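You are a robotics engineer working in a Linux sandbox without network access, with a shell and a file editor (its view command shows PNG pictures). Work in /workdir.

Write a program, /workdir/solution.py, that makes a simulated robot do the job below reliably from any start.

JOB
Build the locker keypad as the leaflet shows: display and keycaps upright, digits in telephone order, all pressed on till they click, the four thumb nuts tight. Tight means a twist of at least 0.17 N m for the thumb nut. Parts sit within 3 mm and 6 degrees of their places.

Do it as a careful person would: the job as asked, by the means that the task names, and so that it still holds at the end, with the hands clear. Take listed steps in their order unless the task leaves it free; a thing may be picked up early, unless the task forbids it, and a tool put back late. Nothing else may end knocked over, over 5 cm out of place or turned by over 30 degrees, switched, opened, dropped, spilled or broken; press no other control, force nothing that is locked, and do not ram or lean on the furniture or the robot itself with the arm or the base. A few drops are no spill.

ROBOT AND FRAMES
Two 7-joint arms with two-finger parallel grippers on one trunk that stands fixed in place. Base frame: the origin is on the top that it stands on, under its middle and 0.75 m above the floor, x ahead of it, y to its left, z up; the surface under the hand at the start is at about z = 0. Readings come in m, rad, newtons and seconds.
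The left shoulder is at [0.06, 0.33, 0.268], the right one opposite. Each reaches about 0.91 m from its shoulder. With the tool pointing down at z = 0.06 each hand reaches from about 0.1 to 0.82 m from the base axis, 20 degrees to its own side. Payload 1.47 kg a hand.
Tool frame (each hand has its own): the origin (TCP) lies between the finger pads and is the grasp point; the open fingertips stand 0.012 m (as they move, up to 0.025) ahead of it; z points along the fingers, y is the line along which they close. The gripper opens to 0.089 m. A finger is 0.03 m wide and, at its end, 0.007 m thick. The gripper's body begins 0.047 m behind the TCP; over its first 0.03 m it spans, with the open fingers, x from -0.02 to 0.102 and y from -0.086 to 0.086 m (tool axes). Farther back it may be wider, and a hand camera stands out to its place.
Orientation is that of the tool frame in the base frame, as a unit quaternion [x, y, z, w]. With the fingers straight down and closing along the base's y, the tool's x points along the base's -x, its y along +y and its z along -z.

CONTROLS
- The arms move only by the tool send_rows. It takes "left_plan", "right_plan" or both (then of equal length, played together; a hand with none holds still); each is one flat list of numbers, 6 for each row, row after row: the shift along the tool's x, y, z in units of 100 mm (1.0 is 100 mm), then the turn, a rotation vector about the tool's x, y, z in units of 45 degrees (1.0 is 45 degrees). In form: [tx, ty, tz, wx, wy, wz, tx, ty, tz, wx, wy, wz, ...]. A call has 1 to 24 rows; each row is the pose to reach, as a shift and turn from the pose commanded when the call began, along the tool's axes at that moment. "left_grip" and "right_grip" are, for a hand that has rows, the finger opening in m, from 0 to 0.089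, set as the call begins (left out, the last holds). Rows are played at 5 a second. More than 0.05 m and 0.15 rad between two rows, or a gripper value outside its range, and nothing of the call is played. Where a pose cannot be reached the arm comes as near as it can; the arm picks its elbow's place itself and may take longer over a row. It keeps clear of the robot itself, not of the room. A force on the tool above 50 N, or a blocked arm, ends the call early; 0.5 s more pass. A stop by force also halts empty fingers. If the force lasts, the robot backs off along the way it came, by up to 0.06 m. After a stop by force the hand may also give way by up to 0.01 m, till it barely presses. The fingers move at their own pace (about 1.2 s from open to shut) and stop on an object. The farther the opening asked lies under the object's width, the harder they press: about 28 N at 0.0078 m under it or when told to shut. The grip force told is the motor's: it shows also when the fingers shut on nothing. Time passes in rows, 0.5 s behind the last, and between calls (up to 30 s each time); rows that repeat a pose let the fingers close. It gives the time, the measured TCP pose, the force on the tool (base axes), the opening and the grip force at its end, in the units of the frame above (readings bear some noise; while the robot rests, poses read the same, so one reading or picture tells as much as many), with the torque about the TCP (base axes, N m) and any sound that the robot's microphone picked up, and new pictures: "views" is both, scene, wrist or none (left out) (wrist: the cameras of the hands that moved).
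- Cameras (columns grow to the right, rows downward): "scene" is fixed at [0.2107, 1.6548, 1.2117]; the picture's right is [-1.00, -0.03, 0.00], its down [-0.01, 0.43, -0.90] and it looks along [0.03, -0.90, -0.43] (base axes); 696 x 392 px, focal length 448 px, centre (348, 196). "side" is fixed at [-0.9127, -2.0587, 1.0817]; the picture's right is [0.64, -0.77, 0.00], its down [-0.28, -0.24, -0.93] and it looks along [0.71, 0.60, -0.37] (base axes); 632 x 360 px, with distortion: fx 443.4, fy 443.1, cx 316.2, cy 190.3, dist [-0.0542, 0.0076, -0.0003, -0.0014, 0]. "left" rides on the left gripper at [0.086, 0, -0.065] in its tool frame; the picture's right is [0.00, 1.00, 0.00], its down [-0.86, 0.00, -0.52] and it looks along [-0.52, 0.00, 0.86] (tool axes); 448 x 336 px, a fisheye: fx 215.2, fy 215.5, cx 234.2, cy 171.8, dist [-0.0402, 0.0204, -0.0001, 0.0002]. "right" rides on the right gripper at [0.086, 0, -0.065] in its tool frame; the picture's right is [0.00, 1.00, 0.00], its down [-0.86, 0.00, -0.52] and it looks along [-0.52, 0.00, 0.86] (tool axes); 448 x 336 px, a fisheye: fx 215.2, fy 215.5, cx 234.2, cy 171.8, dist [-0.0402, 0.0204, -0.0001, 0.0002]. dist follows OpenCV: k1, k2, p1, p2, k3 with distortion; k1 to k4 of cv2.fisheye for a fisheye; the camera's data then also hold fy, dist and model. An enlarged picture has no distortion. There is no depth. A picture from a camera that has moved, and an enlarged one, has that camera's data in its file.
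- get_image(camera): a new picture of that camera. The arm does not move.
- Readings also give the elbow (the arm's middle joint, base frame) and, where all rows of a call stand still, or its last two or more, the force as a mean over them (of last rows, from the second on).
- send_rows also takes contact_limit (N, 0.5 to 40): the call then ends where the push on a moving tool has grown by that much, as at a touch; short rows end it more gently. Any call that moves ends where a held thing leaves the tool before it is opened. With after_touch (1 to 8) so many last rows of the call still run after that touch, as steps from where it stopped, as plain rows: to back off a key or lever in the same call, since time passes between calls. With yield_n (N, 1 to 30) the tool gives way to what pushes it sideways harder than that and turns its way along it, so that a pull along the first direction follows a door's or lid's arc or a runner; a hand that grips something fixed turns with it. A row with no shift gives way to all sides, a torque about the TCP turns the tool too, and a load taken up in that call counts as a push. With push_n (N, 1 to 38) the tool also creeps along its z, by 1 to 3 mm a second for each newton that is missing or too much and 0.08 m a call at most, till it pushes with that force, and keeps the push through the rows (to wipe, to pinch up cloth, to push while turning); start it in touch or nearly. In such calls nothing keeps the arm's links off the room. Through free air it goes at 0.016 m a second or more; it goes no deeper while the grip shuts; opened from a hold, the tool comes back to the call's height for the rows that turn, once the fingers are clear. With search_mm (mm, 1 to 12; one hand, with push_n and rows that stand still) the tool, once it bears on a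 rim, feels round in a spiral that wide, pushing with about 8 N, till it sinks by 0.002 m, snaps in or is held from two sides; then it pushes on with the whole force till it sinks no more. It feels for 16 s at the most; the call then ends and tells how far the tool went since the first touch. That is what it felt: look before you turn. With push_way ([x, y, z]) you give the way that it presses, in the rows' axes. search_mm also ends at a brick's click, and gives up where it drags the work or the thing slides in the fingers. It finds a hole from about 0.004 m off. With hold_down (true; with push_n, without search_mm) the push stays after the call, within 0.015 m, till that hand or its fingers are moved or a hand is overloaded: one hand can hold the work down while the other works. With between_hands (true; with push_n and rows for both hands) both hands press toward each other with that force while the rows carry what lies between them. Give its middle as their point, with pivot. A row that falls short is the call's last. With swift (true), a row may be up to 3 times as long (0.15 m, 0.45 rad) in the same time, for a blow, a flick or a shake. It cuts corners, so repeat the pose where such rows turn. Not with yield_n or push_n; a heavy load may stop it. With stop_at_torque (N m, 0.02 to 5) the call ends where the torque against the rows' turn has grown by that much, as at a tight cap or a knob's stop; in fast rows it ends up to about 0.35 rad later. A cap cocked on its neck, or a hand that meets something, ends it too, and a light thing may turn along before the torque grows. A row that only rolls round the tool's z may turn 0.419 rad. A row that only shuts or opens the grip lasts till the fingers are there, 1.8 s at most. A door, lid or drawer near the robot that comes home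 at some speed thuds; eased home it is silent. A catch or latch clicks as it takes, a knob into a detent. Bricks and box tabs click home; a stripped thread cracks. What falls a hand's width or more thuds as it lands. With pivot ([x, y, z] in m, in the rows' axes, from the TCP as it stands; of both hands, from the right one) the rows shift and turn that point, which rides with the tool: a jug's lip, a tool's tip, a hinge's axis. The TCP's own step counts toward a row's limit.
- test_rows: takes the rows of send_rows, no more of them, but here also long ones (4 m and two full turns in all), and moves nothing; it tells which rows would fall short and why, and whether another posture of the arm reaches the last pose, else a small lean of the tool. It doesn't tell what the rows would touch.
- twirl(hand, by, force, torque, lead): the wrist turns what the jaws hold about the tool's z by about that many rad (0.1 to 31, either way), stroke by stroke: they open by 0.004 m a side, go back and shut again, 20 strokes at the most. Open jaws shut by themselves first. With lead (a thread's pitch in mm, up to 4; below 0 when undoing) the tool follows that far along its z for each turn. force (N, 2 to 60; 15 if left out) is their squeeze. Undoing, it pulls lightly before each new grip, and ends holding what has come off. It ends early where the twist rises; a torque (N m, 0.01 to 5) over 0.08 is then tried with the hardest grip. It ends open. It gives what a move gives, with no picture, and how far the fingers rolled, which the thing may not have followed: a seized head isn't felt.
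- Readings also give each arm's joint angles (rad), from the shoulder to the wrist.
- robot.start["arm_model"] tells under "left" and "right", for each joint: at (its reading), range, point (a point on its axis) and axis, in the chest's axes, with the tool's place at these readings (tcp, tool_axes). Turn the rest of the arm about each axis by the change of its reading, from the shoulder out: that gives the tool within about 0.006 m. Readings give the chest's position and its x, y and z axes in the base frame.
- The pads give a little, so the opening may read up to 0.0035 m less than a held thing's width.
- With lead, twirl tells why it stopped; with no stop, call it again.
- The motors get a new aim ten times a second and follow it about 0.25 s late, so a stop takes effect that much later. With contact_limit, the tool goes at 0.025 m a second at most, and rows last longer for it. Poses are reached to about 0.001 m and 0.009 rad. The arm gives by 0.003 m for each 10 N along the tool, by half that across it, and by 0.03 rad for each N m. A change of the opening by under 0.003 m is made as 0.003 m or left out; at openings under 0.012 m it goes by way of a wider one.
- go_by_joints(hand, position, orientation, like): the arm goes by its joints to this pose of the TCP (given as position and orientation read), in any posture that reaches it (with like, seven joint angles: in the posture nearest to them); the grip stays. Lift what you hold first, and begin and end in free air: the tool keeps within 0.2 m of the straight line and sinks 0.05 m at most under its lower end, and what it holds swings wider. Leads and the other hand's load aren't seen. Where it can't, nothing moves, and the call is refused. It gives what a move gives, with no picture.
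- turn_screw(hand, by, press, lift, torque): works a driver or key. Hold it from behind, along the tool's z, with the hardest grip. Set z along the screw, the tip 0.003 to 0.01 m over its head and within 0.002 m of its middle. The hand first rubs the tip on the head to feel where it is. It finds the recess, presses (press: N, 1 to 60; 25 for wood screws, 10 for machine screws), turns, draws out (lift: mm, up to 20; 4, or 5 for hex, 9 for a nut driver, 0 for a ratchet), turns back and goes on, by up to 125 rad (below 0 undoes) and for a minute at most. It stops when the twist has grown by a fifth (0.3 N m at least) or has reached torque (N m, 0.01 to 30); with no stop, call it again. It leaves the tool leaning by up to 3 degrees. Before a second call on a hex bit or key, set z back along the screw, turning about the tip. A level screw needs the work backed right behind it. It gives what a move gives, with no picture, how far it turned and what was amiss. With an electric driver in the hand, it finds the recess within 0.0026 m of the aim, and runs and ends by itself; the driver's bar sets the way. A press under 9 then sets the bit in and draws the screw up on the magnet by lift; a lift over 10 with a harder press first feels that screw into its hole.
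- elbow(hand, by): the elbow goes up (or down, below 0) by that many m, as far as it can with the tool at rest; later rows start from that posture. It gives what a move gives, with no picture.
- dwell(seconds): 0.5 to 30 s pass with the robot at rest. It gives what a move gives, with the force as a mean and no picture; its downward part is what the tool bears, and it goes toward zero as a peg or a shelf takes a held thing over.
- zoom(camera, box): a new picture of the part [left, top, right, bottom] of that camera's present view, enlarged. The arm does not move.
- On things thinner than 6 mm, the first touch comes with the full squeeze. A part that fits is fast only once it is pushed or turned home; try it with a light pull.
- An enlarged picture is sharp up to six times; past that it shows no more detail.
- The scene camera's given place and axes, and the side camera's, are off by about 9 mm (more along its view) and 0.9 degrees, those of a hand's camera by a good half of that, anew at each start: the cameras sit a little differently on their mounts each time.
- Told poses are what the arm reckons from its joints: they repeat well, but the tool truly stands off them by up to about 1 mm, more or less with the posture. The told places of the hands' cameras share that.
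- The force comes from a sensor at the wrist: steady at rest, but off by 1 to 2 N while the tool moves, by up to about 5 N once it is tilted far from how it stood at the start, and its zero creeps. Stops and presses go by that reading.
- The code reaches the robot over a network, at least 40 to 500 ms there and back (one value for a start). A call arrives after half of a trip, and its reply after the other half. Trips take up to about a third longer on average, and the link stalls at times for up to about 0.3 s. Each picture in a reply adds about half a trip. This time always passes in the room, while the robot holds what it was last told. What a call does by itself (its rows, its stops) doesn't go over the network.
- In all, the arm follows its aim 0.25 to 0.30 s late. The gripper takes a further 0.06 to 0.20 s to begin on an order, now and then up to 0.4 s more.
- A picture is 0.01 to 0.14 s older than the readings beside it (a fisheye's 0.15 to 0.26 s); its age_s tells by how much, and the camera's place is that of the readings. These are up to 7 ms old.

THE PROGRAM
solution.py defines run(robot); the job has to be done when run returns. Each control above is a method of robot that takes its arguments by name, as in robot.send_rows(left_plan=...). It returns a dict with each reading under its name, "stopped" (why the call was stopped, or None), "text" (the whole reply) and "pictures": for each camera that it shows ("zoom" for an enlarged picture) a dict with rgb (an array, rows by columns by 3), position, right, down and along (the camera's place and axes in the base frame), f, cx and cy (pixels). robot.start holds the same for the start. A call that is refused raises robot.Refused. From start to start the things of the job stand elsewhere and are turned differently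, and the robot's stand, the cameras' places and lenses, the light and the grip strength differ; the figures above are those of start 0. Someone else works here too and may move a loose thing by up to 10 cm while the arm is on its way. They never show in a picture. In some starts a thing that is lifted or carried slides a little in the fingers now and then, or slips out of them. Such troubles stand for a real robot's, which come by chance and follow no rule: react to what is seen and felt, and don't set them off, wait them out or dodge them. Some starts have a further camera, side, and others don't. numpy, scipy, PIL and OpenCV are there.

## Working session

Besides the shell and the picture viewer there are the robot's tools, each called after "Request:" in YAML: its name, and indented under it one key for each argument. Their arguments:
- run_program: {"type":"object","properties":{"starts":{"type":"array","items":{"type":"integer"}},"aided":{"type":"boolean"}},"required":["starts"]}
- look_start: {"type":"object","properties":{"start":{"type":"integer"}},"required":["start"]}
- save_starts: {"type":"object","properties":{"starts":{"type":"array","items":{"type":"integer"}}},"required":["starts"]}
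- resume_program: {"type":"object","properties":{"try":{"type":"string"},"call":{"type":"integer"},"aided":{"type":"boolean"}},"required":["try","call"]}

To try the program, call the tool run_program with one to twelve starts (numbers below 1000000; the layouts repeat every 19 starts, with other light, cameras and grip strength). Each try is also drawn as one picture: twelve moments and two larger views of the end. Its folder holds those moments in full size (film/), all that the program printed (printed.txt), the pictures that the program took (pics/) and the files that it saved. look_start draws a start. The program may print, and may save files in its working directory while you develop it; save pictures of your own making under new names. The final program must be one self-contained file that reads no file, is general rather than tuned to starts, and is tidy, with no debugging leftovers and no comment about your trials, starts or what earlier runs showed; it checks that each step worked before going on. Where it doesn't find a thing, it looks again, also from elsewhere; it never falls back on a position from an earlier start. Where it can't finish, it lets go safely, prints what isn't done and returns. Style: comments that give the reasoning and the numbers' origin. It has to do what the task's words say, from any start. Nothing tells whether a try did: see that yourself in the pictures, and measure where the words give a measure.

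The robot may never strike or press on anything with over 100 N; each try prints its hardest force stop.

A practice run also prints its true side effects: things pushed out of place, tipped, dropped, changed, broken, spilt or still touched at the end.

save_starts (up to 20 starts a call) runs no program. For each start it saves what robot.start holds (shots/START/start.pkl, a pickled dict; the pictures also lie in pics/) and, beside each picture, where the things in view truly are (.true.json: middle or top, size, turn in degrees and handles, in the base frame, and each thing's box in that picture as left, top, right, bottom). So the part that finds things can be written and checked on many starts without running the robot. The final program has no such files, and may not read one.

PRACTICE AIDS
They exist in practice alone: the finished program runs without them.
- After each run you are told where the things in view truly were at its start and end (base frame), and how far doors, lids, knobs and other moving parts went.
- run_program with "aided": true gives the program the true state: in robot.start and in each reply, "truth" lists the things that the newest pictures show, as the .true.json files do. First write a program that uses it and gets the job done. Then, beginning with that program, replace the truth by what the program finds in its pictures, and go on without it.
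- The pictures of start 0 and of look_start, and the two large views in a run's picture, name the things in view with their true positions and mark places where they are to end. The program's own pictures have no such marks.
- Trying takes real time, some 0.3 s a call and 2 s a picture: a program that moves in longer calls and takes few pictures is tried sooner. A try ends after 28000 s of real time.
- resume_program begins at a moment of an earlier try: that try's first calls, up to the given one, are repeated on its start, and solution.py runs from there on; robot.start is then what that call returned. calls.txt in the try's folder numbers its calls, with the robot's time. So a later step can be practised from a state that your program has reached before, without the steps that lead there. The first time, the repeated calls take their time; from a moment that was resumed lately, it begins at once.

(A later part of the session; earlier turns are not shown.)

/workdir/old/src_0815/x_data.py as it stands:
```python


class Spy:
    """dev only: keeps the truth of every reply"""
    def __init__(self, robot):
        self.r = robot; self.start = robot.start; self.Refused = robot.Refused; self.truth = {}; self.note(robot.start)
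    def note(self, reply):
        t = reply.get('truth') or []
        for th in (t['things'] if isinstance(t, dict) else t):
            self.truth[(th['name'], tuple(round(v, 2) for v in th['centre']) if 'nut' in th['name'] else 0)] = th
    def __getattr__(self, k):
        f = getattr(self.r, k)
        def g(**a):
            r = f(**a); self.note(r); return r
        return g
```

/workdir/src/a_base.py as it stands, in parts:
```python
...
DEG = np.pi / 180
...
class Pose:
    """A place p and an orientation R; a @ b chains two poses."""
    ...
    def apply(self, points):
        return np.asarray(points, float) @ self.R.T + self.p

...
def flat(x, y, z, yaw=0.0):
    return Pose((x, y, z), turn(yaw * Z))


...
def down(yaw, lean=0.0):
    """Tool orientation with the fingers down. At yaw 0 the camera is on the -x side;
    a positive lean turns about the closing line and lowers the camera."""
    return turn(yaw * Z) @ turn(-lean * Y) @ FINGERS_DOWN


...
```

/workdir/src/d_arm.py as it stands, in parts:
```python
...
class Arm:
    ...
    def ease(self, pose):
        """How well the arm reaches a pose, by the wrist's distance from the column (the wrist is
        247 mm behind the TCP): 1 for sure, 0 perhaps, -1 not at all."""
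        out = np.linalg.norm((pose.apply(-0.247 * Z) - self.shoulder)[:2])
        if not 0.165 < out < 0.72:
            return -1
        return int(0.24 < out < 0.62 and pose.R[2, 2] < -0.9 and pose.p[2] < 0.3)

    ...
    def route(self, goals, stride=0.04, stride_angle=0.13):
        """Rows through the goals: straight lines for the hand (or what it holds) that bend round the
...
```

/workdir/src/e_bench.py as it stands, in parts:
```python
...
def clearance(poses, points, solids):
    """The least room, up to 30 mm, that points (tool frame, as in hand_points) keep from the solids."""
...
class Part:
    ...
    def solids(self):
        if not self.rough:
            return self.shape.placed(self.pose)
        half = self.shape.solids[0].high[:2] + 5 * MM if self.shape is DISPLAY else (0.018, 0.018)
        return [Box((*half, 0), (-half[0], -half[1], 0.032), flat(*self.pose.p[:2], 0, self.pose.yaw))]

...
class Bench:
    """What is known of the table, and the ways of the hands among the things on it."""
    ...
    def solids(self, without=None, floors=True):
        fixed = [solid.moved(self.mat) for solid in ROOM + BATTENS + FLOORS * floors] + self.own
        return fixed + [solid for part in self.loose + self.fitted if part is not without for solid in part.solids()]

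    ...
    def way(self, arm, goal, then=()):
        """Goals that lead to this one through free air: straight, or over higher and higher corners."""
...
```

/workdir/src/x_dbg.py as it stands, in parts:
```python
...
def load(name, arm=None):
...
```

```bash
cd /workdir; grep -v -E "^(stroke|\[.*\] +(rel|board|hold|keypad|last look|gripped))" runs/031_start38/log.txt | cut -c1-220 | tail -50
```

```text
[159 351 835] examine thumb nut (332.31 428.75 21.55 | yaw 10.83 lean -4.01 -2.26) 0.79 2
[159 351 835] stud (-137, 66) [-26.07 293.93]
[159 351 835] grip 0.4 (331.73 430.29 42.11 | yaw -69.14 lean 163.94 62.48) lean 5 hold (0.0 0.0 20.6 | p 0.0 r 0.0) 0.04
twirl t 463.3 left [465.8 -86.4  69.6] F [-0.22, 0.13, -0.53] M [-0.01, 0.02, 0.02] open 0.0372 gf 0.1 STOP the twist at the wrist rose to the torque asked for {'fingers rolled': 0.192, 'strokes': 2}
[195 467 1146] CHECKPOINT 195 6 rss 233 cpu 54
[195 467 1146] ===== thumb nut left (254.88 367.61 16.00 | yaw 13.22 lean 0.00 0.00)
[197 470 1153]    elbow
[200 475 1160]    elbow
[201 476 1162] examine thumb nut (257.72 368.49 22.25 | yaw -7.73 lean 0.75 0.56) 0.85 2
[201 476 1162] stud (137, -66) [-39.58 280.42]
[202 476 1163]    test: left hand would fall short: row 7 (row 7: the arm would meet the robot's body; short by 0.023 m and 0.0 rad; another posture of the arm reaches the last pose)
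[203 476 1164]    test: left hand would fall short: row 8 (row 8: the arm would meet the robot's body; short by 0.023 m and 0.0 rad; another posture of the arm reaches the last pose)
[204 476 1164]    test: left hand would fall short: row 8 (row 8: the arm would meet the robot's body; short by 0.023 m and 0.0 rad; another posture of the arm reaches the last pose)
[205 476 1165]    test: left hand would fall short: row 6, 7 (row 6: the arm would meet the robot's body; short by 0.009 m and 0.0 rad; another posture of the arm reaches the last pose
[206 476 1165]    test: left hand would fall short: row 7, 8 (row 7: the arm would meet the robot's body; short by 0.012 m and 0.0 rad; another posture of the arm reaches the last pose
[207 476 1166]    test: left hand would fall short: row 8 (row 8: the arm would meet the robot's body; short by 0.036 m and 0.0 rad; another posture of the arm reaches the last pose)
[208 476 1166]    test: left hand would fall short: row 7, 8 (row 7: the arm would meet the robot's body; short by 0.025 m and 0.0 rad; another posture of the arm reaches the last pose
[209 476 1167]    test: left hand would fall short: row 7, 8 (row 7: the arm would meet the robot's body; short by 0.028 m and 0.0 rad; another posture of the arm reaches the last pose
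[210 476 1167]    test: left hand would fall short: row 8 (row 8: the arm would meet the robot's body; short by 0.048 m and 0.0 rad; another posture of the arm reaches the last pose)
[210 476 1167] TROUBLE the thumb nut cannot be gripped where it lies
[220 488 1186]    elbow
[226 494 1205] find big keypad (337.51 -6.75 12.05 | yaw 173.38 lean -0.00 0.01) 0.76
[226 494 1217] survey (200.77 -20.91 10.99 | yaw 0.09 lean -0.12 0.10) [('k', [229.0, -491.0]), ('k', [183.0, -349.0]), ('k', [187.0, -182.0]), ('k', [543.0, -469.0]), ('k', [263.0, -311.0]), ('k', [397.0, -324.0]), ('k'
[228 516 1242] ===== thumb nut left (185.31 448.93 16.00 | yaw 6.66 lean 0.00 0.00)
[230 518 1248]    elbow
[232 521 1253] TROUBLE the left arm fell short of its aim
[242 532 1274]    elbow
[248 538 1291] find big keypad (337.13 -6.96 11.97 | yaw 173.39 lean 0.00 0.01) 0.81
[248 538 1303] survey (200.79 -21.00 10.94 | yaw 0.09 lean -0.08 0.11) [('k', [185.0, -347.0]), ('k', [229.0, -491.0]), ('k', [265.0, -315.0]), ('k', [187.0, -182.0]), ('k', [544.0, -467.0]), ('k', [206.0, -435.0]), ('k'
[250 560 1329] ===== thumb nut left (255.19 368.17 16.00 | yaw 11.74 lean 0.00 0.00)
[252 562 1334]    elbow
[255 565 1341] examine thumb nut (257.88 368.53 22.34 | yaw 16.08 lean -2.93 -5.00) 0.82 2
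[255 565 1341] stud (137, -66) [-39.72 280.28]
[256 565 1343]    test: left hand would fall short: row 5, 6, 7, 8 (row 5: the arm would meet the robot's body; short by 0.012 m and 0.105 rad; another posture of the arm reaches the l
[257 565 1344]    test: left hand would fall short: row 6, 7, 8 (row 6: the arm would meet the robot's body; short by 0.02 m and 0.087 rad; another posture of the arm reaches the last 
[258 565 1344]    test: left hand would fall short: row 7, 8 (row 7: the arm would meet the robot's body; short by 0.045 m and 0.0 rad; another posture of the arm reaches the last pose
[259 565 1345]    test: left hand would fall short: row 4, 5, 6, 7 (row 4: the arm would meet the robot's body; short by 0.007 m and 0.052 rad; another posture of the arm reaches the l
[260 565 1346]    test: left hand would fall short: row 6, 7, 8 (row 6: the arm would meet the robot's body; short by 0.023 m and 0.0 rad; another posture of the arm reaches the last p
[261 565 1346]    test: left hand would fall short: row 7, 8 (row 7: the arm would meet the robot's body; short by 0.045 m and 0.0 rad; another posture of the arm reaches the last pose
[262 565 1347]    test: left hand would fall short: row 7, 8 (row 7: the arm would meet the robot's body; short by 0.008 m and 0.192 rad; another posture of the arm reaches the last po
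[263 565 1348]    test: left hand would fall short: row 7, 8 (row 7: the arm would meet the robot's body; short by 0.008 m and 0.105 rad; another posture of the arm reaches the last po
[264 565 1349]    test: left hand would fall short: row 8 (row 8: the arm would meet the robot's body; short by 0.083 m and 0.0 rad; another posture of the arm reaches the last pose)
[264 565 1349] TROUBLE the thumb nut cannot be gripped where it lies
[273 576 1370]    elbow
[279 582 1390] find big keypad (337.31 -6.66 12.63 | yaw 173.37 lean 0.00 0.01) 0.77
[279 582 1403] survey (200.80 -20.63 10.89 | yaw 0.06 lean 0.01 0.10) [('k', [229.0, -491.0]), ('k', [183.0, -348.0]), ('k', [545.0, -468.0]), ('k', [187.0, -182.0]), ('k', [264.0, -309.0]), ('k', [449.0, -451.0]), ('k',
[281 604 1429] ===== thumb nut left (186.04 448.52 16.00 | yaw -8.70 lean 0.00 0.00)
[283 606 1433]    elbow
[285 610 1438] TROUBLE the left arm fell short of its aim
[286 612 1441] END 6 115.086759188
```

```bash
cd /workdir; cat src/x_data.py; grep -v -E "^(stroke|\[.*\] +(rel|board|hold|keypad|last look|gripped|again|read))" runs/031_start54/log.txt | cut -c1-200 | sed -n '12,200p' | awk '!/test:/ || !(c++%4)'
```

```text
class Spy:
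    """dev only: counts the calls"""
    def __init__(self, robot):
        self.r = robot; self.start = dict(robot.start); self.Refused = robot.Refused; self.count = 0
    def __getattr__(self, k):
        f = getattr(self.r, k)
        def g(**a):
            self.count += 1
            r = f(**a)
            if r.get('heard') and 'snap' not in str(r['heard']): log('HEARD', r['heard'])
            if k == 'test_rows' and 'short' in r['text']: log('   test:', r['text'][:160].replace('\n', ' '))
            if k == 'elbow': log('   elbow')
            return r
        return g
[51 114 227] ===== circuit board right (359.62 -9.80 13.58 | yaw 0.02 lean -0.03 -0.08)
[53 116 231] big (359.67 -9.54 13.86 | yaw 0.01 lean -0.05 -0.05) 0.92
[53 116 232] grip 1.3 (355.67 -9.52 40.54 | yaw -89.99 lean 179.95 0.03) lean 0 hold (0.0 4.0 26.7 | p 0.0 r 0.0) 0.032
[72 148 300] seated (-0.35 0.68 14.30 | yaw 0.02 lean -0.03 0.05) 0.94
[72 148 300] CHECKPOINT 72 2 rss 235 cpu 40
[73 154 307] ===== display left (484.96 583.62 16.00 | yaw 99.47 lean 0.00 0.00)
[77 158 318] examine display (485.04 583.67 20.18 | yaw 99.57 lean -0.21 -0.04) 0.72 2
[77 158 319] grip 0.6 (485.01 583.65 45.01 | yaw -170.44 lean -29.87 177.45) lean 0 hold (0.0 0.0 24.7 | p 0.0 r 0.0) 0.056
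[82 170 339] TROUBLE the display is not rightly in the fingers
[97 189 381] find big keypad (362.52 180.26 10.76 | yaw -0.17 lean -0.00 0.00) 0.66
[97 189 382] find big front plate (361.92 177.76 26.30 | yaw 0.33 lean -0.00 0.00) 0.47
[97 189 383] find big front plate (370.00 415.92 22.24 | yaw 0.25 lean -0.00 0.00) 0.73
[97 189 391] survey (200.70 180.57 11.69 | yaw -0.03 lean 0.13 0.06) [('f', [370.0, 416.0]), ('d', [541.0, 539.0]), ('k', [186.0, -67.0]), ('k', [174.0, -133.0]), ('k', [170.0, -263.0]), ('k', [514.0,
[99 208 413] ===== display left (541.05 538.56 16.00 | yaw 101.40 lean 0.00 0.00)
[103 213 424] examine display (541.60 538.06 19.99 | yaw 101.72 lean -0.14 -0.06) 0.66 2
[103 213 424] grip 0.6 (541.58 538.02 44.76 | yaw -168.29 lean -36.53 176.19) lean 0 hold (0.0 0.0 24.7 | p 0.0 r 0.0) 0.056
[125 253 519] CHECKPOINT 125 3 rss 235 cpu 62
[125 253 519] ===== front plate left (370.19 415.64 22.75 | yaw 0.22 lean -0.04 0.06)
[127 255 525] big (370.07 415.78 22.58 | yaw 0.16 lean -0.05 0.06) 0.91
[127 255 525] grip 0.5 (369.86 499.53 50.36 | yaw -179.84 lean 0.49 -179.94) lean 0 hold (0.0 83.8 27.8 | p 0.0 r 0.0) 0.018000000000000002
[149 290 604] seated (0.61 0.83 28.73 | yaw 0.00 lean 0.23 0.07) 0.97
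[149 290 604] CHECKPOINT 149 4 rss 235 cpu 65
[149 290 604] ===== thumb nut left (267.46 643.43 16.00 | yaw 3.89 lean 0.00 0.00)
[153 298 619] examine thumb nut (267.06 644.22 8.34 | yaw 6.65 lean 4.35 1.75) 0.8 2
[153 298 620] stud (-137, -66) [-32.52 287.48]
[153 298 624] grip 1.9 (267.32 648.67 29.36 | yaw -93.27 lean -175.47 10.04) lean 4 hold (-6.0 -0.0 20.6 | p 0.0 r 0.0) 0.04
[163 320 671]    elbow
twirl t 422.0 left [224.2 116.3  69.5] F [0.25, 0.28, -0.19] M [-0.04, 0.04, 0.03] open 0.036 gf 0.0 STOP the twist at the wrist rose to the torque asked for {'fingers rolled': 0.157, 'strokes': 2}
[192 426 968] CHECKPOINT 192 5 rss 235 cpu 71
[192 426 968] ===== thumb nut left (208.15 666.53 3.78 | yaw 143.47 lean 84.56 -158.08)
[196 434 981] examine thumb nut (208.44 667.25 5.57 | yaw -4.06 lean 4.84 3.50) 0.66 2
[196 434 982] stud (-137, 66) [ -7.12 312.88]
[196 434 982] grip 1.5 (209.50 665.08 29.07 | yaw -64.00 lean -156.50 -76.32) lean 6 hold (0.0 0.0 23.6 | p 0.0 r 0.0) 0.04
[203 444 999] set down (350.72 589.48 47.85 | yaw -90.00 lean -175.00 0.00) lean 5 part (350.95 590.46 22.38 | yaw -29.96 lean -3.34 -0.10) drop 0
[212 459 1027] examine thumb nut (350.77 592.12 18.52 | yaw 6.43 lean 5.46 3.25) 0.72 2
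[212 459 1027] stud (-137, 66) [ -7.12 312.88]
[212 459 1029] grip 1.2 (352.32 590.02 42.00 | yaw -53.60 lean -139.79 -103.07) lean 6 hold (0.0 0.0 23.6 | p 0.0 r 0.0) 0.04
[219 470 1052] set down (371.46 589.90 47.54 | yaw -30.00 lean -87.50 -151.55) lean 5 part (370.95 590.45 22.30 | yaw 29.98 lean -1.13 -2.32) drop 0
[228 485 1081] examine thumb nut (371.06 591.91 18.17 | yaw 10.82 lean 4.49 2.13) 0.71 2
[228 485 1081] stud (-137, 66) [ -7.12 312.88]
[228 485 1082] grip 1.2 (371.79 590.00 41.70 | yaw -69.17 lean -163.60 -62.26) lean 5 hold (0.0 0.0 23.6 | p 0.0 r 0.0) 0.04
[235 496 1104] set down (371.28 589.20 47.79 | yaw -60.00 lean -151.55 -87.50) lean 5 part (370.95 590.45 22.24 | yaw 20.02 lean -1.46 -1.49) drop 0
[244 511 1135] examine thumb nut (370.10 590.32 18.51 | yaw 13.04 lean 2.29 5.24) 0.7 2
[244 511 1135] stud (-137, 66) [ -7.12 312.88]
[244 511 1136] grip 1.1 (372.20 589.25 42.02 | yaw -26.95 lean -78.98 -155.37) lean 6 hold (0.0 0.0 23.6 | p 0.0 r 0.0) 0.04
[256 526 1172] TROUBLE the thumb nut has slid in the fingers
[258 530 1179] set down (289.28 9.10 47.83 | yaw -120.00 lean -151.55 87.50) lean 5 part (290.60 10.50 22.14 | yaw -79.99 lean -0.89 0.72) drop 0
[273 556 1229]    elbow
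[279 563 1249] find big keypad (362.57 180.74 11.41 | yaw -0.11 lean 0.00 0.00) 0.7
[279 563 1260] survey (200.89 180.98 11.69 | yaw -0.06 lean 0.07 0.05) [('k', [175.0, -133.0]), ('k', [186.0, -65.0]), ('k', [170.0, -263.0]), ('k', [514.0, -278.0]), ('k', [561.0, -192.0]), ('k', [53
[281 585 1285] ===== thumb nut left (186.27 516.95 16.00 | yaw 10.09 lean 0.00 0.00)
[285 591 1296] examine thumb nut (182.78 516.07 8.06 | yaw 3.92 lean 0.46 1.07) 0.67 2
[285 591 1296] stud (-137, 66) [ -6.67 313.33]
[286 591 1300] grip 0.7 (180.16 515.89 28.74 | yaw -176.09 lean 12.21 -178.55) lean 1 hold (3.0 0.0 20.6 | p 0.0 r 0.0) 0.04
[299 613 1346] TROUBLE the left arm fell short of its aim
[301 615 1352] set down (413.14 348.78 40.18 | yaw -30.00 lean 87.50 151.55) lean 5 part (411.07 350.75 22.06 | yaw 150.00 lean -0.32 -0.63) drop 0
[316 643 1409]    elbow
[322 650 1427] find big keypad (362.29 181.12 11.73 | yaw -0.06 lean -0.00 0.01) 0.7
[322 650 1439] survey (200.87 180.97 11.70 | yaw -0.03 lean -0.01 0.04) [('k', [175.0, -133.0]), ('k', [185.0, -65.0]), ('k', [171.0, -263.0]), ('k', [513.0, -279.0]), ('k', [562.0, -193.0]), ('k', [5
[324 671 1465] ===== thumb nut left (168.72 445.49 16.00 | yaw 14.98 lean 0.00 0.00)
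[326 673 1471]    elbow
[330 678 1480] examine thumb nut (167.02 446.01 8.87 | yaw 9.69 lean 1.41 -0.25) 0.69 2
[330 678 1480] stud (-137, 66) [ -6.59 313.41]
[331 678 1482] grip 7.6 (165.96 448.97 29.25 | yaw 109.68 lean 161.24 57.67) lean 9 hold (0.0 -0.0 20.6 | p 10.0 r 0.0) 0.04
[333 683 1488]    elbow
[339 692 1505] TROUBLE the left arm has no free way
[341 695 1511] set down (390.67 550.70 42.70 | yaw 0.00 lean -0.00 0.00) lean 0 part (391.05 550.89 22.28 | yaw 50.00 lean 1.56 2.50) drop 0
[343 698 1520]    elbow
[361 724 1566] find big keypad (361.50 180.76 11.64 | yaw -0.21 lean -0.00 0.01) 0.74
[361 724 1577] survey (200.67 180.91 11.56 | yaw -0.05 lean 0.05 0.08) [('k', [174.0, -133.0]), ('k', [185.0, -67.0]), ('k', [170.0, -263.0]), ('k', [514.0, -279.0]), ('k', [562.0, -194.0]), ('k', [23
[363 745 1601] ===== thumb nut left (390.87 549.62 16.00 | yaw 7.08 lean 0.00 0.00)
[367 749 1610] examine thumb nut (389.62 550.93 22.24 | yaw 19.08 lean -4.95 1.63) 0.83 2
[367 749 1611] stud (-137, 66) [ -6.67 313.33]
[367 749 1611] grip 0.2 (389.97 552.76 42.78 | yaw 79.05 lean 171.65 -33.20) lean 5 hold (0.0 0.0 20.6 | p 0.0 r 0.0) 0.04
[375 759 1635]    test: left hand would fall short: row 7, 8 (row 7: joint 2, 7 at its end (1 is at the shoulder); short by 0.001 m and 0.314 rad; another posture of the arm reaches th
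[377 759 1641] TROUBLE the left arm has no free way
[378 762 1646] set down (390.69 551.21 42.44 | yaw 0.00 lean -0.00 0.00) lean 0 part (390.99 550.74 22.01 | yaw 30.00 lean 0.12 0.01) drop 0
[383 772 1666] END 5 148.496827037
```

```bash
cd /workdir; python3 - <<'E'
import pickle,glob
f=sorted(glob.glob('shots/*/start.pkl'))
print(len(f))
d=pickle.load(open('shots/0/start.pkl','rb'))
print(d.keys())
import pprint; pprint.pprint(d['arm_model'],width=200,compact=True)
E
ls; sed -n '226,236p' runs/031_start38/calls.txt | cut -c1-400
```

```text
19
dict_keys(['stopped', 'text', 't', 'left_position', 'left_orientation', 'left_wrist_force', 'left_moment', 'left_opening', 'left_grip_force', 'left_joint angles', 'left_elbow', 'right_position', 'right_orientation', 'right_wrist_force', 'right_moment', 'right_opening', 'right_grip_force', 'right_joint angles', 'right_elbow', 'chest position', 'chest axes', 'pictures', 'arm_model'])
{'left': {'at': [0.61802, -0.12776, 0.10175, 1.92807, 0.01396, 1.34198, -2.42531],
          'axis': [[0.0, 0.0, -1.0], [0.5795, 0.815, 0.0], [0.1038, -0.0738, -0.9919], [0.6586, 0.7524, 0.0129], [-0.7345, 0.6391, 0.2282], [0.6563, 0.7545, -0.0006], [0.0015, -0.0005, 1.0]],
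          'point': [[0.06, 0.33, 0.0], [0.06, 0.33, 0.0], [0.0296, 0.3516, 0.2906], [0.0687, 0.3173, 0.2973], [0.333, 0.086, 0.2946], [0.333, 0.086, 0.2946], [0.3902, 0.0362, 0.1975]],
          'range': [[-3.05433, 3.05433], [-2.02458, 2.05949], [-3.05433, 3.05433], [-0.05236, 3.15905], [-3.05433, 3.05433], [-1.65806, 3.10669], [-3.05433, 3.05433]],
          'slides': [False, False, False, False, False, False, False],
          'tcp': [0.3899, 0.0362, 0.0477],
          'tool_axes': [[-1.0, -0.0005, 0.0015], [-0.0005, 1.0, 0.0005], [-0.0015, 0.0005, -1.0]]},
 'right': {'at': [1.0355, -0.91839, -0.56165, 2.22931, -0.44244, 1.73189, -2.54783],
           'axis': [[0.0, 0.0, 1.0], [-0.8601, 0.5101, 0.0], [-0.4054, -0.6835, 0.607], [-0.563, 0.7098, 0.4232], [0.8177, 0.5529, 0.1605], [-0.5602, 0.8283, 0.0006], [-0.0003, 0.0006, -1.0]],
           'point': [[0.06, -0.33, 0.0], [0.06, -0.33, 0.0], [-0.0588, -0.5303, 0.1779], [-0.021, -0.5213, 0.2132], [0.2684, -0.3658, 0.3373], [0.2684, -0.3658, 0.3373], [0.3313, -0.3232, 0.2403]],
           'range': [[-3.05433, 3.05433], [-2.02458, 2.05949], [-3.05433, 3.05433], [-0.05236, 3.15905], [-3.05433, 3.05433], [-1.65806, 3.10669], [-3.05433, 3.05433]],
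           'slides': [False, False, False, False, False, False, False],
           'tcp': [0.3313, -0.3231, 0.0905],
           'tool_axes': [[-1.0, -0.0009, 0.0003], [-0.0009, 1.0, 0.0006], [-0.0003, 0.0006, -1.0]]}}
calL7.pkl
calR7.pkl
exp.py
exp2.py
g1.py
g2.py
g3.py
g4.py
g5.py
glyph_avg.pkl
glyph_poses.pkl
glyphs.pkl
lib.py
lib0.py
mk.sh
mont.py
old
pics
runs
shots
solution.py
src
start0
sub.py
t1.py
t10.py
t11.py
t12.py
t13.py
t14.py
t15.py
t16.py
t17.py
t18.py
t19.py
t2.py
t3.py
t4.py
t5.py
t6.py
t7.py
t8.py
t9.py
tr.py
tr2.py
v
vis.py
226 493.7 s zoom
227 512.7 s test_rows
228 515.5 s send_rows
229 517.5 s send_rows
230 518.6 s elbow
231 518.7 s zoom
232 521.2 s send_rows
233 523.0 s send_rows
234 526.2 s send_rows
235 526.2 s zoom
236 526.4 s zoom
```

```bash
cd /workdir; cat runs/031_start52/log.txt | cut -c1-330 | head -20; echo; cat runs/031_start45/log.txt | cut -c1-330 | head -24; python3 - <<'E'
import pickle,glob,numpy as np
np.set_printoptions(precision=2,suppress=True,linewidth=200)
for k in range(19):
    d=pickle.load(open(f'shots/{k}/start.pkl','rb'))
    print(k,*[str(np.array(d[a+'_position']))+str(np.array(d[a+'_orientation']))+str(np.array(d[a+'_joint angles'])) for a in('left','right')])
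E
```

```text
[6 8 19] TROUBLE the right arm has no free way
[6 8 19] TROUBLE the right arm has no free way
[6 8 20] TROUBLE the right arm has no free way
[6 8 20] TROUBLE the right arm has no free way
[6 8 20] END 0 4.157921072

[7 9 22]    test: right hand would fall short: row 6, 7, 8 (row 6: the arm would meet the robot's body; short by 0.003 m and 1.065 rad; another posture of the arm reaches the las
[8 9 25]    test: right hand would fall short: row 6, 7, 8 (row 6: the arm would meet the robot's body; short by 0.003 m and 0.908 rad; another posture of the arm reaches the las
[9 9 27]    test: right hand would fall short: row 6, 7 (row 6: the arm would meet the robot's body; short by 0.003 m and 0.908 rad; another posture of the arm reaches the last p
[9 9 27] TROUBLE the right arm has no free way
[10 9 30]    test: right hand would fall short: row 6, 7, 8 (row 6: the arm would meet the robot's body; short by 0.003 m and 1.065 rad; another posture of the arm reaches the las
[11 9 33]    test: right hand would fall short: row 6, 7, 8 (row 6: the arm would meet the robot's body; short by 0.003 m and 0.908 rad; another posture of the arm reaches the las
[12 9 36]    test: right hand would fall short: row 6, 7 (row 6: the arm would meet the robot's body; short by 0.003 m and 0.908 rad; another posture of the arm reaches the last p
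[12 9 36] TROUBLE the right arm has no free way
[13 9 38]    test: right hand would fall short: row 6, 7, 8 (row 6: the arm would meet the robot's body; short by 0.003 m and 1.065 rad; another posture of the arm reaches the las
[14 9 41]    test: right hand would fall short: row 6, 7, 8 (row 6: the arm would meet the robot's body; short by 0.003 m and 0.908 rad; another posture of the arm reaches the las
[15 9 44]    test: right hand would fall short: row 6, 7 (row 6: the arm would meet the robot's body; short by 0.003 m and 0.908 rad; another posture of the arm reaches the last p
[15 9 44] TROUBLE the right arm has no free way
[16 9 47]    test: right hand would fall short: row 6, 7, 8 (row 6: the arm would meet the robot's body; short by 0.003 m and 1.065 rad; another posture of the arm reaches the las
[17 9 50]    test: right hand would fall short: row 6, 7, 8 (row 6: the arm would meet the robot's body; short by 0.003 m and 0.908 rad; another posture of the arm reaches the las
[18 9 53]    test: right hand would fall short: row 6, 7 (row 6: the arm would meet the robot's body; short by 0.003 m and 0.908 rad; another posture of the arm reaches the last p
[18 9 53] TROUBLE the right arm has no free way
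[18 9 53] END 0 2.977863696
0 [0.39 0.04 0.32][ 0.  1.  0. -0.][ 0.62 -0.13  0.1   1.93  0.01  1.34 -2.43] [ 0.33 -0.32  0.36][-0.  1.  0.  0.][ 1.03 -0.92 -0.56  2.23 -0.44  1.73 -2.55]
1 [0.41 0.22 0.3 ][0. 1. 0. 0.][ 1.1  -0.52 -0.64  2.22 -0.31  1.36 -2.55] [ 0.44 -0.15  0.27][-0.  1. -0.  0.][ 1.42 -0.3  -0.86  2.11 -0.24  1.24 -2.49]
2 [0.45 0.12 0.25][-0.  1.  0.  0.][ 0.61 -0.11 -0.11  2.09 -0.01  1.17 -2.63] [ 0.48 -0.31  0.25][0. 1. 0. 0.][ 1.48 -0.62 -1.18  2.11 -0.59  1.34 -2.62]
3 [0.38 0.08 0.33][0. 1. 0. 0.][ 0.78 -0.25 -0.11  1.99 -0.03  1.39 -2.46] [ 0.38 -0.26  0.34][ 0.  1.  0. -0.][ 1.41 -0.83 -0.76  2.15 -0.53  1.64 -2.35]
4 [0.36 0.16 0.35][0. 1. 0. 0.][ 0.8  -0.47 -0.21  2.14 -0.1   1.46 -2.52] [ 0.44 -0.13  0.28][0. 1. 0. 0.][ 0.9  -0.16 -0.4   2.06 -0.07  1.23 -2.61]
5 [0.37 0.12 0.34][-0.  1.  0. -0.][ 0.79 -0.36 -0.17  2.08 -0.06  1.42 -2.5 ] [ 0.42 -0.2   0.31][-0.  1.  0.  0.][ 1.54 -0.63 -0.91  2.12 -0.49  1.46 -2.34]
6 [ 0.52 -0.    0.25][-0.  1.  0.  0.][ 0.31  0.35  0.38  1.53 -0.14  1.28 -2.43] [ 0.41 -0.46  0.35][-0.  1.  0.  0.][-1.15 -0.45  0.61  2.03  0.25  1.49  2.53]
7 [0.39 0.07 0.3 ][0. 1. 0. 0.][ 0.73 -0.21 -0.06  2.06 -0.01  1.3  -2.46] [ 0.4  -0.34  0.3 ][-0.  1.  0. -0.][ 1.15 -0.82 -0.82  2.24 -0.56  1.54 -2.61]
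8 [0.38 0.27 0.33][0. 1. 0. 0.][ 1.31 -0.83 -0.73  2.2  -0.52  1.62 -2.4 ] [ 0.49 -0.1   0.26][0. 1. 0. 0.][ 0.28  0.04  0.2   1.9  -0.01  1.2  -2.65]
9 [0.45 0.09 0.27][0. 1. 0. 0.][ 0.49 -0.05  0.06  1.98  0.    1.21 -2.59] [ 0.49 -0.39  0.28][0. 1. 0. 0.][-1.33 -0.37  1.05  2.05  0.33  1.29  2.74]
10 [0.46 0.05 0.23][ 0.  1.  0. -0.][ 0.42  0.07  0.2   1.95 -0.01  1.13 -2.52] [ 0.37 -0.28  0.33][0. 1. 0. 0.][ 1.26 -0.84 -0.7   2.21 -0.5   1.63 -2.42]
11 [0.38 0.1  0.31][0. 1. 0. 0.][ 0.78 -0.29 -0.13  2.1  -0.04  1.33 -2.48] [ 0.36 -0.17  0.33][ 0.  1.  0. -0.][ 1.05 -0.53 -0.41  2.21 -0.2   1.43 -2.42]
12 [0.42 0.19 0.26][0. 1. 0. 0.][ 1.62 -0.68 -1.01  2.22 -0.58  1.36 -2.28] [ 0.37 -0.14  0.35][0. 1. 0. 0.][ 1.08 -0.43 -0.41  2.08 -0.17  1.47 -2.41]
13 [0.39 0.07 0.34][-0.  1.  0.  0.][ 0.73 -0.21 -0.04  1.94 -0.01  1.41 -2.46] [ 0.42 -0.39  0.31][0. 1. 0. 0.][-1.06 -0.53  0.7   2.15  0.34  1.42  2.66]
14 [ 0.51 -0.    0.26][0. 1. 0. 0.][ 0.33  0.3   0.37  1.59 -0.11  1.27 -2.42] [ 0.44 -0.46  0.27][-0.  1.  0.  0.][-1.2  -0.34  0.78  2.17  0.25  1.23  2.6 ]
15 [ 0.46 -0.03  0.31][-0.  1.  0. -0.][ 0.6   0.22  0.16  1.53 -0.03  1.4  -2.38] [ 0.36 -0.38  0.36][0. 1. 0. 0.][-0.94 -0.7   0.5   2.16  0.31  1.61  2.62]
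16 [0.35 0.18 0.34][0. 1. 0. 0.][ 1.13 -0.61 -0.46  2.21 -0.27  1.5  -2.39] [ 0.37 -0.11  0.32][0. 1. 0. 0.][ 0.85 -0.34 -0.21  2.12 -0.07  1.35 -2.47]
17 [0.38 0.11 0.34][0. 1. 0. 0.][ 0.79 -0.32 -0.15  2.02 -0.05  1.43 -2.49] [ 0.43 -0.17  0.28][0. 1. 0. 0.][ 1.61 -0.52 -0.99  2.12 -0.44  1.34 -2.35]
18 [0.39 0.25 0.3 ][-0.  1. -0.  0.][ 1.31 -0.76 -0.77  2.25 -0.5   1.49 -2.4 ] [ 0.48 -0.12  0.26][0. 1. 0. 0.][ 0.39 -0.02  0.07  1.97  0.    1.19 -2.68]
```

```bash
cd /workdir; sed -n '/===== display/,/survey/p' runs/031_start54/log.txt | head -16 | cut -c1-200; ls runs/031_start54 | sed -n '1,400p' | grep -E "^o0[2-9]" | tr '\n' ' '; cat mont.py; cat lib.py
```

```text
[73 154 307] ===== display left (484.96 583.62 16.00 | yaw 99.47 lean 0.00 0.00)
[77 158 318] examine display (485.04 583.67 20.18 | yaw 99.57 lean -0.21 -0.04) 0.72 2
[77 158 318]    read display 0.67 (485.04 583.67 20.18 | yaw 99.57 lean -0.21 -0.04)
[77 158 318]    again display 0.67 0.99 (485.04 583.65 20.31 | yaw 99.56 lean -0.10 -0.08)
[77 158 319] grip 0.6 (485.01 583.65 45.01 | yaw -170.44 lean -29.87 177.45) lean 0 hold (0.0 0.0 24.7 | p 0.0 r 0.0) 0.056
[79 164 330] last look (484.92 583.72 20.16 | yaw 99.57 lean -0.13 0.03) 0.99 0.99
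[82 170 339] gripped 0.0 [-0.34 -0.    0.34]
[82 170 339] TROUBLE the display is not rightly in the fingers
[97 189 381] find big keypad (362.52 180.26 10.76 | yaw -0.17 lean -0.00 0.00) 0.66
[97 189 382] find big front plate (361.92 177.76 26.30 | yaw 0.33 lean -0.00 0.00) 0.47
[97 189 383] find big front plate (370.00 415.92 22.24 | yaw 0.25 lean -0.00 0.00) 0.73
[97 189 391] survey (200.70 180.57 11.69 | yaw -0.03 lean 0.13 0.06) [('f', [370.0, 416.0]), ('d', [541.0, 539.0]), ('k', [186.0, -67.0]), ('k', [174.0, -133.0]), ('k', [170.0, -263.0]), ('k', [514.0,
[99 208 413] ===== display left (541.05 538.56 16.00 | yaw 101.40 lean 0.00 0.00)
[103 213 424] examine display (541.60 538.06 19.99 | yaw 101.72 lean -0.14 -0.06) 0.66 2
[103 213 424]    read display 0.67 (541.60 538.06 19.99 | yaw 101.72 lean -0.14 -0.06)
[103 213 424]    again display 0.66 0.98 (541.61 538.03 20.06 | yaw 101.71 lean -0.05 -0.08)
o020_last.jpg o021_survey.jpg o022_survey.jpg o023_survey.jpg o024_survey.jpg o025_survey.jpg o026_survey.jpg o027_survey.jpg o028_survey.jpg o029_examine.jpg o030_examine.jpg o031_last.jpg o032_hold.jpg o033_hold.jpg o034_keypad.jpg o035_keypad.jpg o036_big.jpg o037_last.jpg o038_hold.jpg o039_hold.jpg o040_keypad.jpg o041_keypad.jpg o042_keypad.jpg o043_seated.jpg o044_seated.jpg o045_examine.jpg o046_examine.jpg o047_last.jpg o048_hold.jpg o049_hold.jpg o050_keypad.jpg o051_keypad.jpg o052_examine.jpg o053_examine.jpg o054_last.jpg o055_hold.jpg o056_examine.jpg o057_examine.jpg o058_last.jpg o059_hold.jpg o060_examine.jpg o061_examine.jpg o062_last.jpg o063_hold.jpg o064_examine.jpg o065_examine.jpg o066_last.jpg o067_hold.jpg o068_hold.jpg o069_keypad.jpg o070_keypad.jpg o071_survey.jpg o072_survey.jpg o073_survey.jpg o074_survey.jpg o075_survey.jpg o076_survey.jpg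 o077_survey.jpg o078_survey.jpg o079_examine.jpg o080_examine.jpg o081_last.jpg o082_hold.jpg o083_hold.jpg o084_keypad.jpg o085_keypad.jpg o086_survey.jpg o087_survey.jpg o088_survey.jpg o089_survey.jpg o090_survey.jpg o091_survey.jpg o092_survey.jpg o093_survey.jpg o094_examine.jpg o095_examine.jpg o096_last.jpg o097_hold.jpg o098_survey.jpg o099_survey.jpg import sys,cv2,numpy as np
def mont(files,out,cols=3,rot=False,scale=1.0):
    ims=[cv2.imread(f) if isinstance(f,str) else f for f in files]
    if rot: ims=[cv2.rotate(i,cv2.ROTATE_180) for i in ims]
    if scale!=1: ims=[cv2.resize(i,None,fx=scale,fy=scale,interpolation=cv2.INTER_AREA if scale<1 else cv2.INTER_CUBIC) for i in ims]
    h=max(i.shape[0] for i in ims);w=max(i.shape[1] for i in ims)
    rows=(len(ims)+cols-1)//cols
    M=np.zeros((rows*h,cols*w,3),np.uint8)
    for k,i in enumerate(ims):
        M[k//cols*h:k//cols*h+i.shape[0],k%cols*w:k%cols*w+i.shape[1]]=i
        if isinstance(files[k],str): cv2.putText(M,files[k].split('/')[-1][:-4],(k%cols*w+2,k//cols*h+12),0,0.4,(0,255,255),1)
    cv2.imwrite(out,M)
if __name__=='__main__':
    mont(sys.argv[5:],sys.argv[1],int(sys.argv[2]),int(sys.argv[3]),float(sys.argv[4]))
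import glob,json,sys,time,os,pickle
exec(''.join(open(f).read() for f in sorted(glob.glob('/workdir/src/[a-w]_*.py')))+open('/workdir/src/x_dbg.py').read())
from mont import mont
RUNS=[d.split('/')[-1] for d in sorted(glob.glob('/workdir/runs/028_*'))]
def meta(run): return json.load(open(f'/workdir/runs/{run}/meta.json'))
class Run:
    def __init__(s,run):
        s.run=run; s.arms={n:FakeArm() for n in('left','right')}
        f=f'/workdir/runs/{run}/cal.pkl'
        s.cal=pickle.load(open(f,'rb')) if os.path.exists(f) else None
        for n,a in s.arms.items(): a.mount=Pose(*s.cal[n]) if s.cal else Pose()
    def load(s,f): return load(f if f[0]=='/' else f'/workdir/runs/{s.run}/'+f,s.arms['left' if '_left_' in f else 'right'])
    def views(s,pat): return [s.load(f) for f in sorted(glob.glob(f'/workdir/runs/{s.run}/v*_{pat}.pkl'))]

def pic(path, arm, opening=0.04):
    """a View from a run's pics folder"""
    d = json.load(open(path[:-4] + '.json')); d['rgb'] = cv2.imread(path)[:, :, ::-1]
    told = Pose(d['position'], Rotation.from_matrix(np.c_[d['right'], d['down'], d['along']]).as_matrix())
    arm.pose, arm.opening = told @ CAMERA.inverse(), opening
    v = View(d, arm); v.name = path.split('/')[-1]; v.tool = arm.pose
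    return v
def fake(mount=None):
    a = FakeArm(); a.mount = mount or Pose(); return a
def zooms(run): return sorted(glob.glob(f'/workdir/runs/{run}/pics/*_zoom.png'))
SH=_SH()
```

```bash
cd /workdir; cat tr2.py | head -30; python3 - <<'E'
import json,glob
for k in range(19):
    T={}
    for f in glob.glob(f'shots/{k}/pics/*.true.json')+glob.glob(f'shots/{k}/*.true.json'):
        j=json.load(open(f)); 
        for t in (j if isinstance(j,list) else j.get('things',[])): T[t['name']]=t
    if k==0: print(list(T))
    print(k,[(n[:8],[round(v,3) for v in (t.get('middle') or t.get('top'))]) for n,t in T.items() if any(s in n for s in('housing','locker','mat'))])
E
python3 mont.py /tmp/m.jpg 2 0 1 shots/14/pics/000_scene.png shots/14/pics/000_right.png shots/6/pics/000_scene.png shots/7/pics/000_scene.png
```

```text
import json,sys,glob,pickle
short={'one':'1','two':'2','three':'3','four':'4','five':'5','six':'6','seven':'7','eight':'8','nine':'9','zero':'0'}
def things(s):
    th={}
    for f in sorted(glob.glob(f'/workdir/shots/{s}/pics/*.true.json')):
        for t in json.load(open(f))['things']:
            th[(t['name'],tuple(t['centre']))]=t
    return list(th.values())
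if __name__=='__main__':
  for s in (map(int,sys.argv[1:]) if len(sys.argv)>1 else range(19)):
    out=[]
    for t in things(s):
        n=t['name']; n=short.get(n.split()[0],{'grey':'HOUS','green':'PCB' if 'board' in n else 'OK','front':'PLATE','display':'DISP','thumb':'nut'}.get(n.split()[0],n.split()[0]))
        c=[round(1000*v) for v in t['centre']]
        out.append('%s(%d,%d,%d%s%s)'%(n,*c,' y%d'%t['yaw'] if n in('HOUS','PCB','PLATE','DISP') else '',' T%d'%t['tilt'] if t['tilt'] else ''))
    print(s,' '.join(out))
['grey keypad housing', 'green circuit board', 'front plate', 'display', 'thumb nut', 'one keycap', 'two keycap', 'three keycap', 'four keycap', 'five keycap', 'six keycap', 'seven keycap', 'eight keycap']Traceback (most recent call last):
  File "<stdin>", line 8, in <module>
TypeError: 'NoneType' object is not iterable
```

View /tmp/m.jpg

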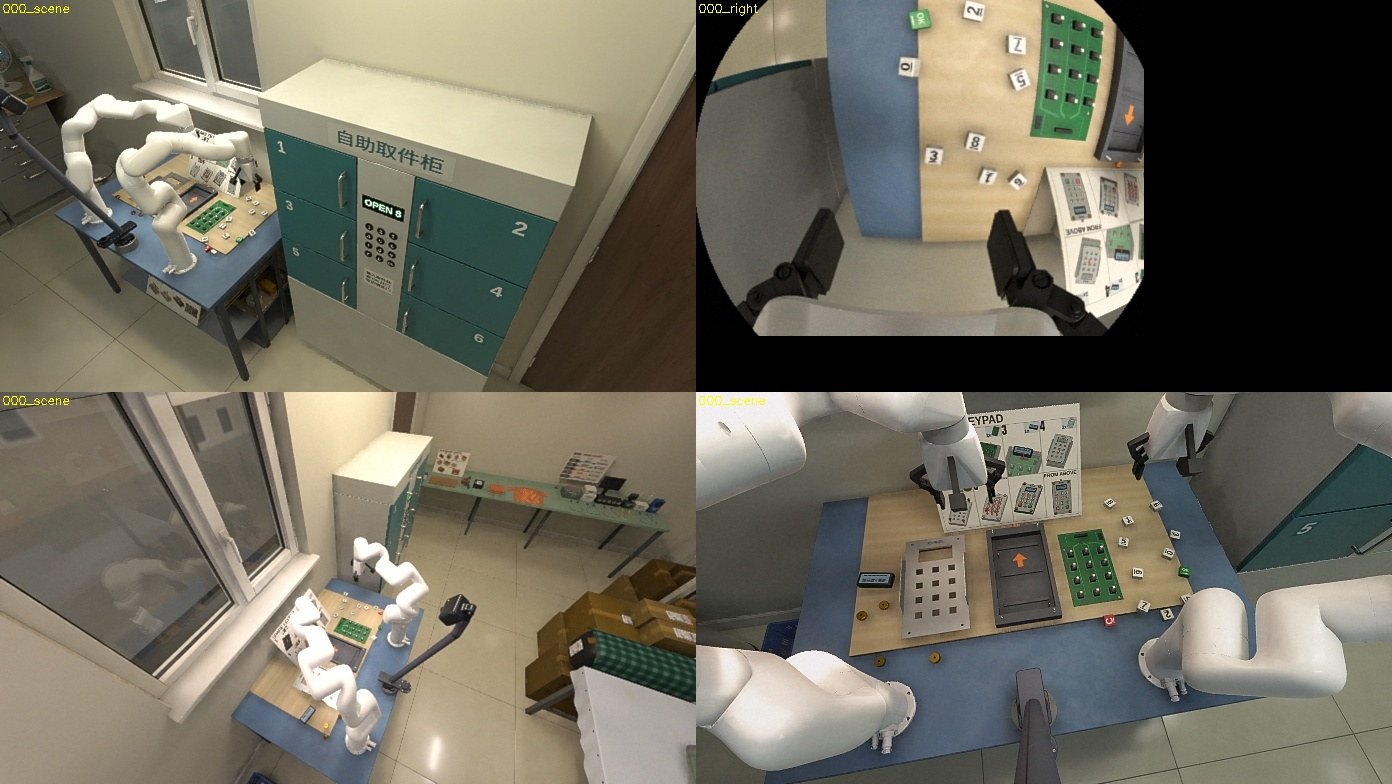

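```bash
cd /workdir; python3 tr2.py | cut -c1-420; cat > t20.py <<'E'
from lib import *
class R:
    def __init__(s,k): s.start=pickle.load(open(f'shots/{k}/start.pkl','rb'))
    def test_rows(s,**a): return {'text':'ok'}
b=Bench(R(14)); 
for yc in (-0.07,-0.02,0.08,0.18):
    b.mat=flat(0.201,yc,0.012)
    arm=b.right
    goal = Pose(b.mat.apply((0.14, arm.side * 0.46, 0.27)), down(arm.side * 90 * DEG))
    pts,sol=b.load(arm),b.solids()
    print(yc,clearance([arm.pose],pts,sol),clearance([goal],pts,sol),clearance(arm.route([goal],0.015),pts,sol),[arm.ease(p) for p in arm.route([goal])][::4], b.way(arm,goal) is not None)
E
python3 t20.py; ls runs/031_start52/pics
```

```text
0 HOUS(331,-8,32 y83) PCB(360,-210,25 y-90) PLATE(370,215,35 y-90) DISP(541,369,21 y-131) nut(183,449,8 T180) nut(258,369,20) nut(344,328,20) nut(333,429,20) 1(373,-412,20) 2(229,-490,14 T27) 3(539,-465,20) 4(188,-181,15 T33) 5(534,-397,20) 6(311,-443,20) 7(210,-435,20) 8(544,-311,20)
1 HOUS(370,180,32 y-90) PCB(360,-10,25 y-90) PLATE(370,415,35 y-90) DISP(472,611,21 y130) nut(161,454,8) nut(164,503,8) nut(312,579,20) nut(160,610,8) 1(374,-134,20) 2(176,-272,8) 3(532,-76,20) 4(317,-164,20) 5(550,-215,20) 6(204,-223,20) 7(275,-289,8) 8(445,-171,20)
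2 HOUS(370,80,32 y-90) PCB(360,-110,25 y-90) PLATE(370,315,35 y-90) DISP(524,542,19 y-141 T13) nut(190,301,10 T35) nut(184,361,8) nut(308,201,20) nut(213,452,20) 1(428,-294,20) 2(171,-187,8) 3(543,-238,20) 4(249,-388,8) 5(436,-361,20) 6(306,-378,17 T33) 7(168,34,8) 8(490,-303,20)
3 HOUS(370,80,32 y-90) PCB(360,-110,25 y-90) PLATE(370,315,35 y-90) DISP(396,536,20 y63 T13) nut(176,303,8) nut(228,461,20) nut(179,251,8) nut(268,512,20) 1(517,-301,20) 2(296,-357,20) 3(411,-270,20) 4(206,-279,20) 5(489,-381,15 T33) 6(263,-299,20) 7(328,-225,20) 8(559,-208,20)
4 HOUS(370,180,32 y-90) PCB(360,-10,25 y-90) PLATE(370,415,35 y-90) DISP(568,569,21 y-83) nut(164,270,8) nut(178,415,8) nut(174,487,8) nut(162,599,8) 1(535,-125,20) 2(224,-203,20) 3(360,-252,20) 4(184,-42,15 T21) 5(512,-191,20) 6(171,-179,8) 7(275,-288,8) 8(547,-285,14 T30)
5 HOUS(370,80,32 y-90) PCB(360,-110,25 y-90) PLATE(370,315,35 y-90) DISP(488,436,21 y-5) nut(168,499,8) nut(326,494,20) nut(177,255,12 T90) nut(169,427,8) 1(397,-335,20) 2(311,-384,14 T31) 3(558,-353,20) 4(249,-215,20) 5(489,-327,20) 6(179,48,8) 7(168,-220,8) 8(524,-232,20)
6 HOUS(370,-70,32 y-90) PCB(360,-260,25 y-90) PLATE(370,165,35 y-90) DISP(354,342,21 y-101) 1(523,-467,20) 2(185,-491,14 T29) 3(517,-397,20) 4(345,-472,20) 5(552,-540,8) 6(280,-507,20) 7(202,-262,20) 8(419,-393,20) 9(402,-465,20) clear(233,-480,20) 0(522,-315,20) okay(191,-361,15 T39)
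7 HOUS(370,-20,32 y-90) PCB(360,-210,25 y-90) PLATE(370,215,35 y-90) DISP(404,376,21 y80) nut(301,403,20) nut(322,349,20) nut(162,221,8) nut(175,354,8) 1(489,-361,20) 2(179,-377,8) 3(422,-489,8) 4(207,-440,20) 5(414,-325,20) 6(307,-335,20) 7(207,-320,20) 8(566,-325,20)
8 HOUS(345,215,32 y94) PCB(360,-10,25 y-90) PLATE(370,415,35 y-90) DISP(402,582,21 y-152) nut(167,550,8) nut(173,477,8) nut(259,534,20) nut(249,610,20) 1(396,-184,20) 2(196,-286,8) 3(464,-125,20) 4(318,-179,20) 5(540,-153,20) 6(320,-113,20) 7(180,-133,8) 8(529,-87,20)
9 HOUS(370,80,32 y-90) PCB(360,-110,25 y-90) PLATE(370,315,35 y-90) DISP(516,478,21 y-119) nut(166,224,8) nut(181,271,8) nut(270,523,20) nut(190,501,12 T54) 1(542,-382,14 T32) 2(174,-367,8) 3(557,-173,20) 4(256,-382,16 T27) 5(470,-285,20) 6(165,25,8) 7(206,-231,20) 8(550,-313,20)
10 HOUS(370,-20,32 y-90) PCB(360,-210,25 y-90) PLATE(370,215,35 y-90) DISP(501,362,21 y52) nut(215,392,20) nut(172,181,8) nut(337,443,8) nut(287,402,20) 1(429,-448,20) 2(309,-387,20) 3(356,-487,8) 4(305,-482,14 T31) 5(514,-391,20) 6(231,-336,20) 7(294,-323,20) 8(523,-310,20)
11 HOUS(370,80,32 y-90) PCB(360,-110,25 y-90) PLATE(370,315,35 y-90) DISP(521,477,21 y21) nut(157,525,8 T180) nut(210,431,20) nut(296,546,8) nut(325,449,20) 1(557,-281,20) 2(184,-208,15 T20) 3(509,-173,20) 4(205,-274,20) 5(500,-365,20) 6(257,-326,20) 7(321,-305,20) 8(403,-390,8)
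12 HOUS(370,180,32 y-90) PCB(360,-10,25 y-90) PLATE(370,415,35 y-90) DISP(513,644,18 y117 T11) nut(177,360,8) nut(170,610,8) nut(184,453,8) nut(281,595,20) 1(465,-121,20) 2(188,-59,15 T32) 3(570,-63,20) 4(282,-195,20) 5(474,-289,8) 6(169,130,8) 7(264,-135,20) 8(517,-129,20)
13 HOUS(370,-20,32 y-90) PCB(360,-210,25 y-90) PLATE(370,215,35 y-90) DISP(441,422,21 y89) nut(233,445,8) nut(162,410,8) nut(282,344,20) nut(172,157,8) 1(380,-339,20) 2(179,-387,8) 3(384,-432,20) 4(272,-443,20) 5(452,-406,20) 6(242,-375,20) 7(169,-124,8) 8(518,-484,14 T29)
14 HOUS(370,-20,32 y-90) PCB(360,-210,25 y-90) PLATE(370,215,35 y-90) DISP(385,432,21 y-98 T15) nut(202,369,20) nut(332,344,20) 1(555,-350,20) 2(284,-391,20) 3(514,-446,20) 4(177,-419,14 T90) 5(382,-316,20) 6(215,-319,20) 7(328,-325,20) 8(489,-380,20) 9(565,-288,20) clear(181,-368,14 T28)
15 HOUS(370,-70,32 y-90) PCB(360,-260,25 y-90) PLATE(370,165,35 y-90) DISP(505,362,21 y107) nut(190,316,10 T34) nut(166,226,8) nut(264,349,20) nut(171,377,8) 1(527,-467,20) 2(242,-362,20) 3(403,-470,20) 4(170,-438,8) 5(525,-317,20) 6(293,-374,20) 7(190,-277,15 T37) 8(544,-516,20)
16 HOUS(370,180,32 y-90) PCB(360,-10,25 y-90) PLATE(370,415,35 y-90) DISP(485,583,21 y9) nut(183,516,8) nut(208,666,8 T180) nut(167,446,8) nut(267,644,8) 1(444,-168,20) 2(235,-156,20) 3(559,-194,20) 4(169,-264,8) 5(404,-223,20) 6(186,-65,15 T33) 7(344,-181,20) 8(534,-142,20)
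17 HOUS(370,80,32 y-90) PCB(360,-110,25 y-90) PLATE(370,315,35 y-90) DISP(425,540,19 y109 T12) nut(278,545,8) nut(206,488,20) nut(323,486,20) nut(207,433,20) 1(545,-331,20) 2(190,-311,15 T36) 3(377,-300,20) 4(179,-147,8) 5(536,-170,20) 6(180,-73,14 T25) 7(310,-266,20) 8(478,-341,20)
18 HOUS(370,180,32 y-90) PCB(360,-10,25 y-90) PLATE(370,415,35 y-90) DISP(566,593,21 y-73) nut(164,614,8) nut(187,485,8) nut(237,584,20) nut(187,397,8) 1(462,-288,14 T28) 2(344,-125,20) 3(552,-113,20) 4(255,-175,20) 5(515,-196,20) 6(337,-256,20) 7(179,-177,8) 8(351,-181,20)
-0.07 0.03 0.03 0.03 [1, 1, 1, 1, 1, 1, 1, 1, 1, 1] True
-0.02 0.03 0.03 0.03 [1, 1, 1, 1, 1, 1, 1, 1, 1, 1] True
0.08 0.0033721720278280277 0.03 0.001565983774429406 [1, 1, 1, 1, 1, 1, 1, 1, 1, 1] False
0.18 -0.09662782797217195 0.03 -0.09277917989990625 [1, 1, 1, 1, 1, 1, 1, 1, 1, 1] True
000_left.json
000_left.png
000_right.json
000_right.png
000_scene.json
000_scene.png
000_side.json
000_side.png
002_zoom.json
002_zoom.png
003_zoom.json
003_zoom.png
006_zoom.json
006_zoom.png
007_zoom.json
007_zoom.png
```

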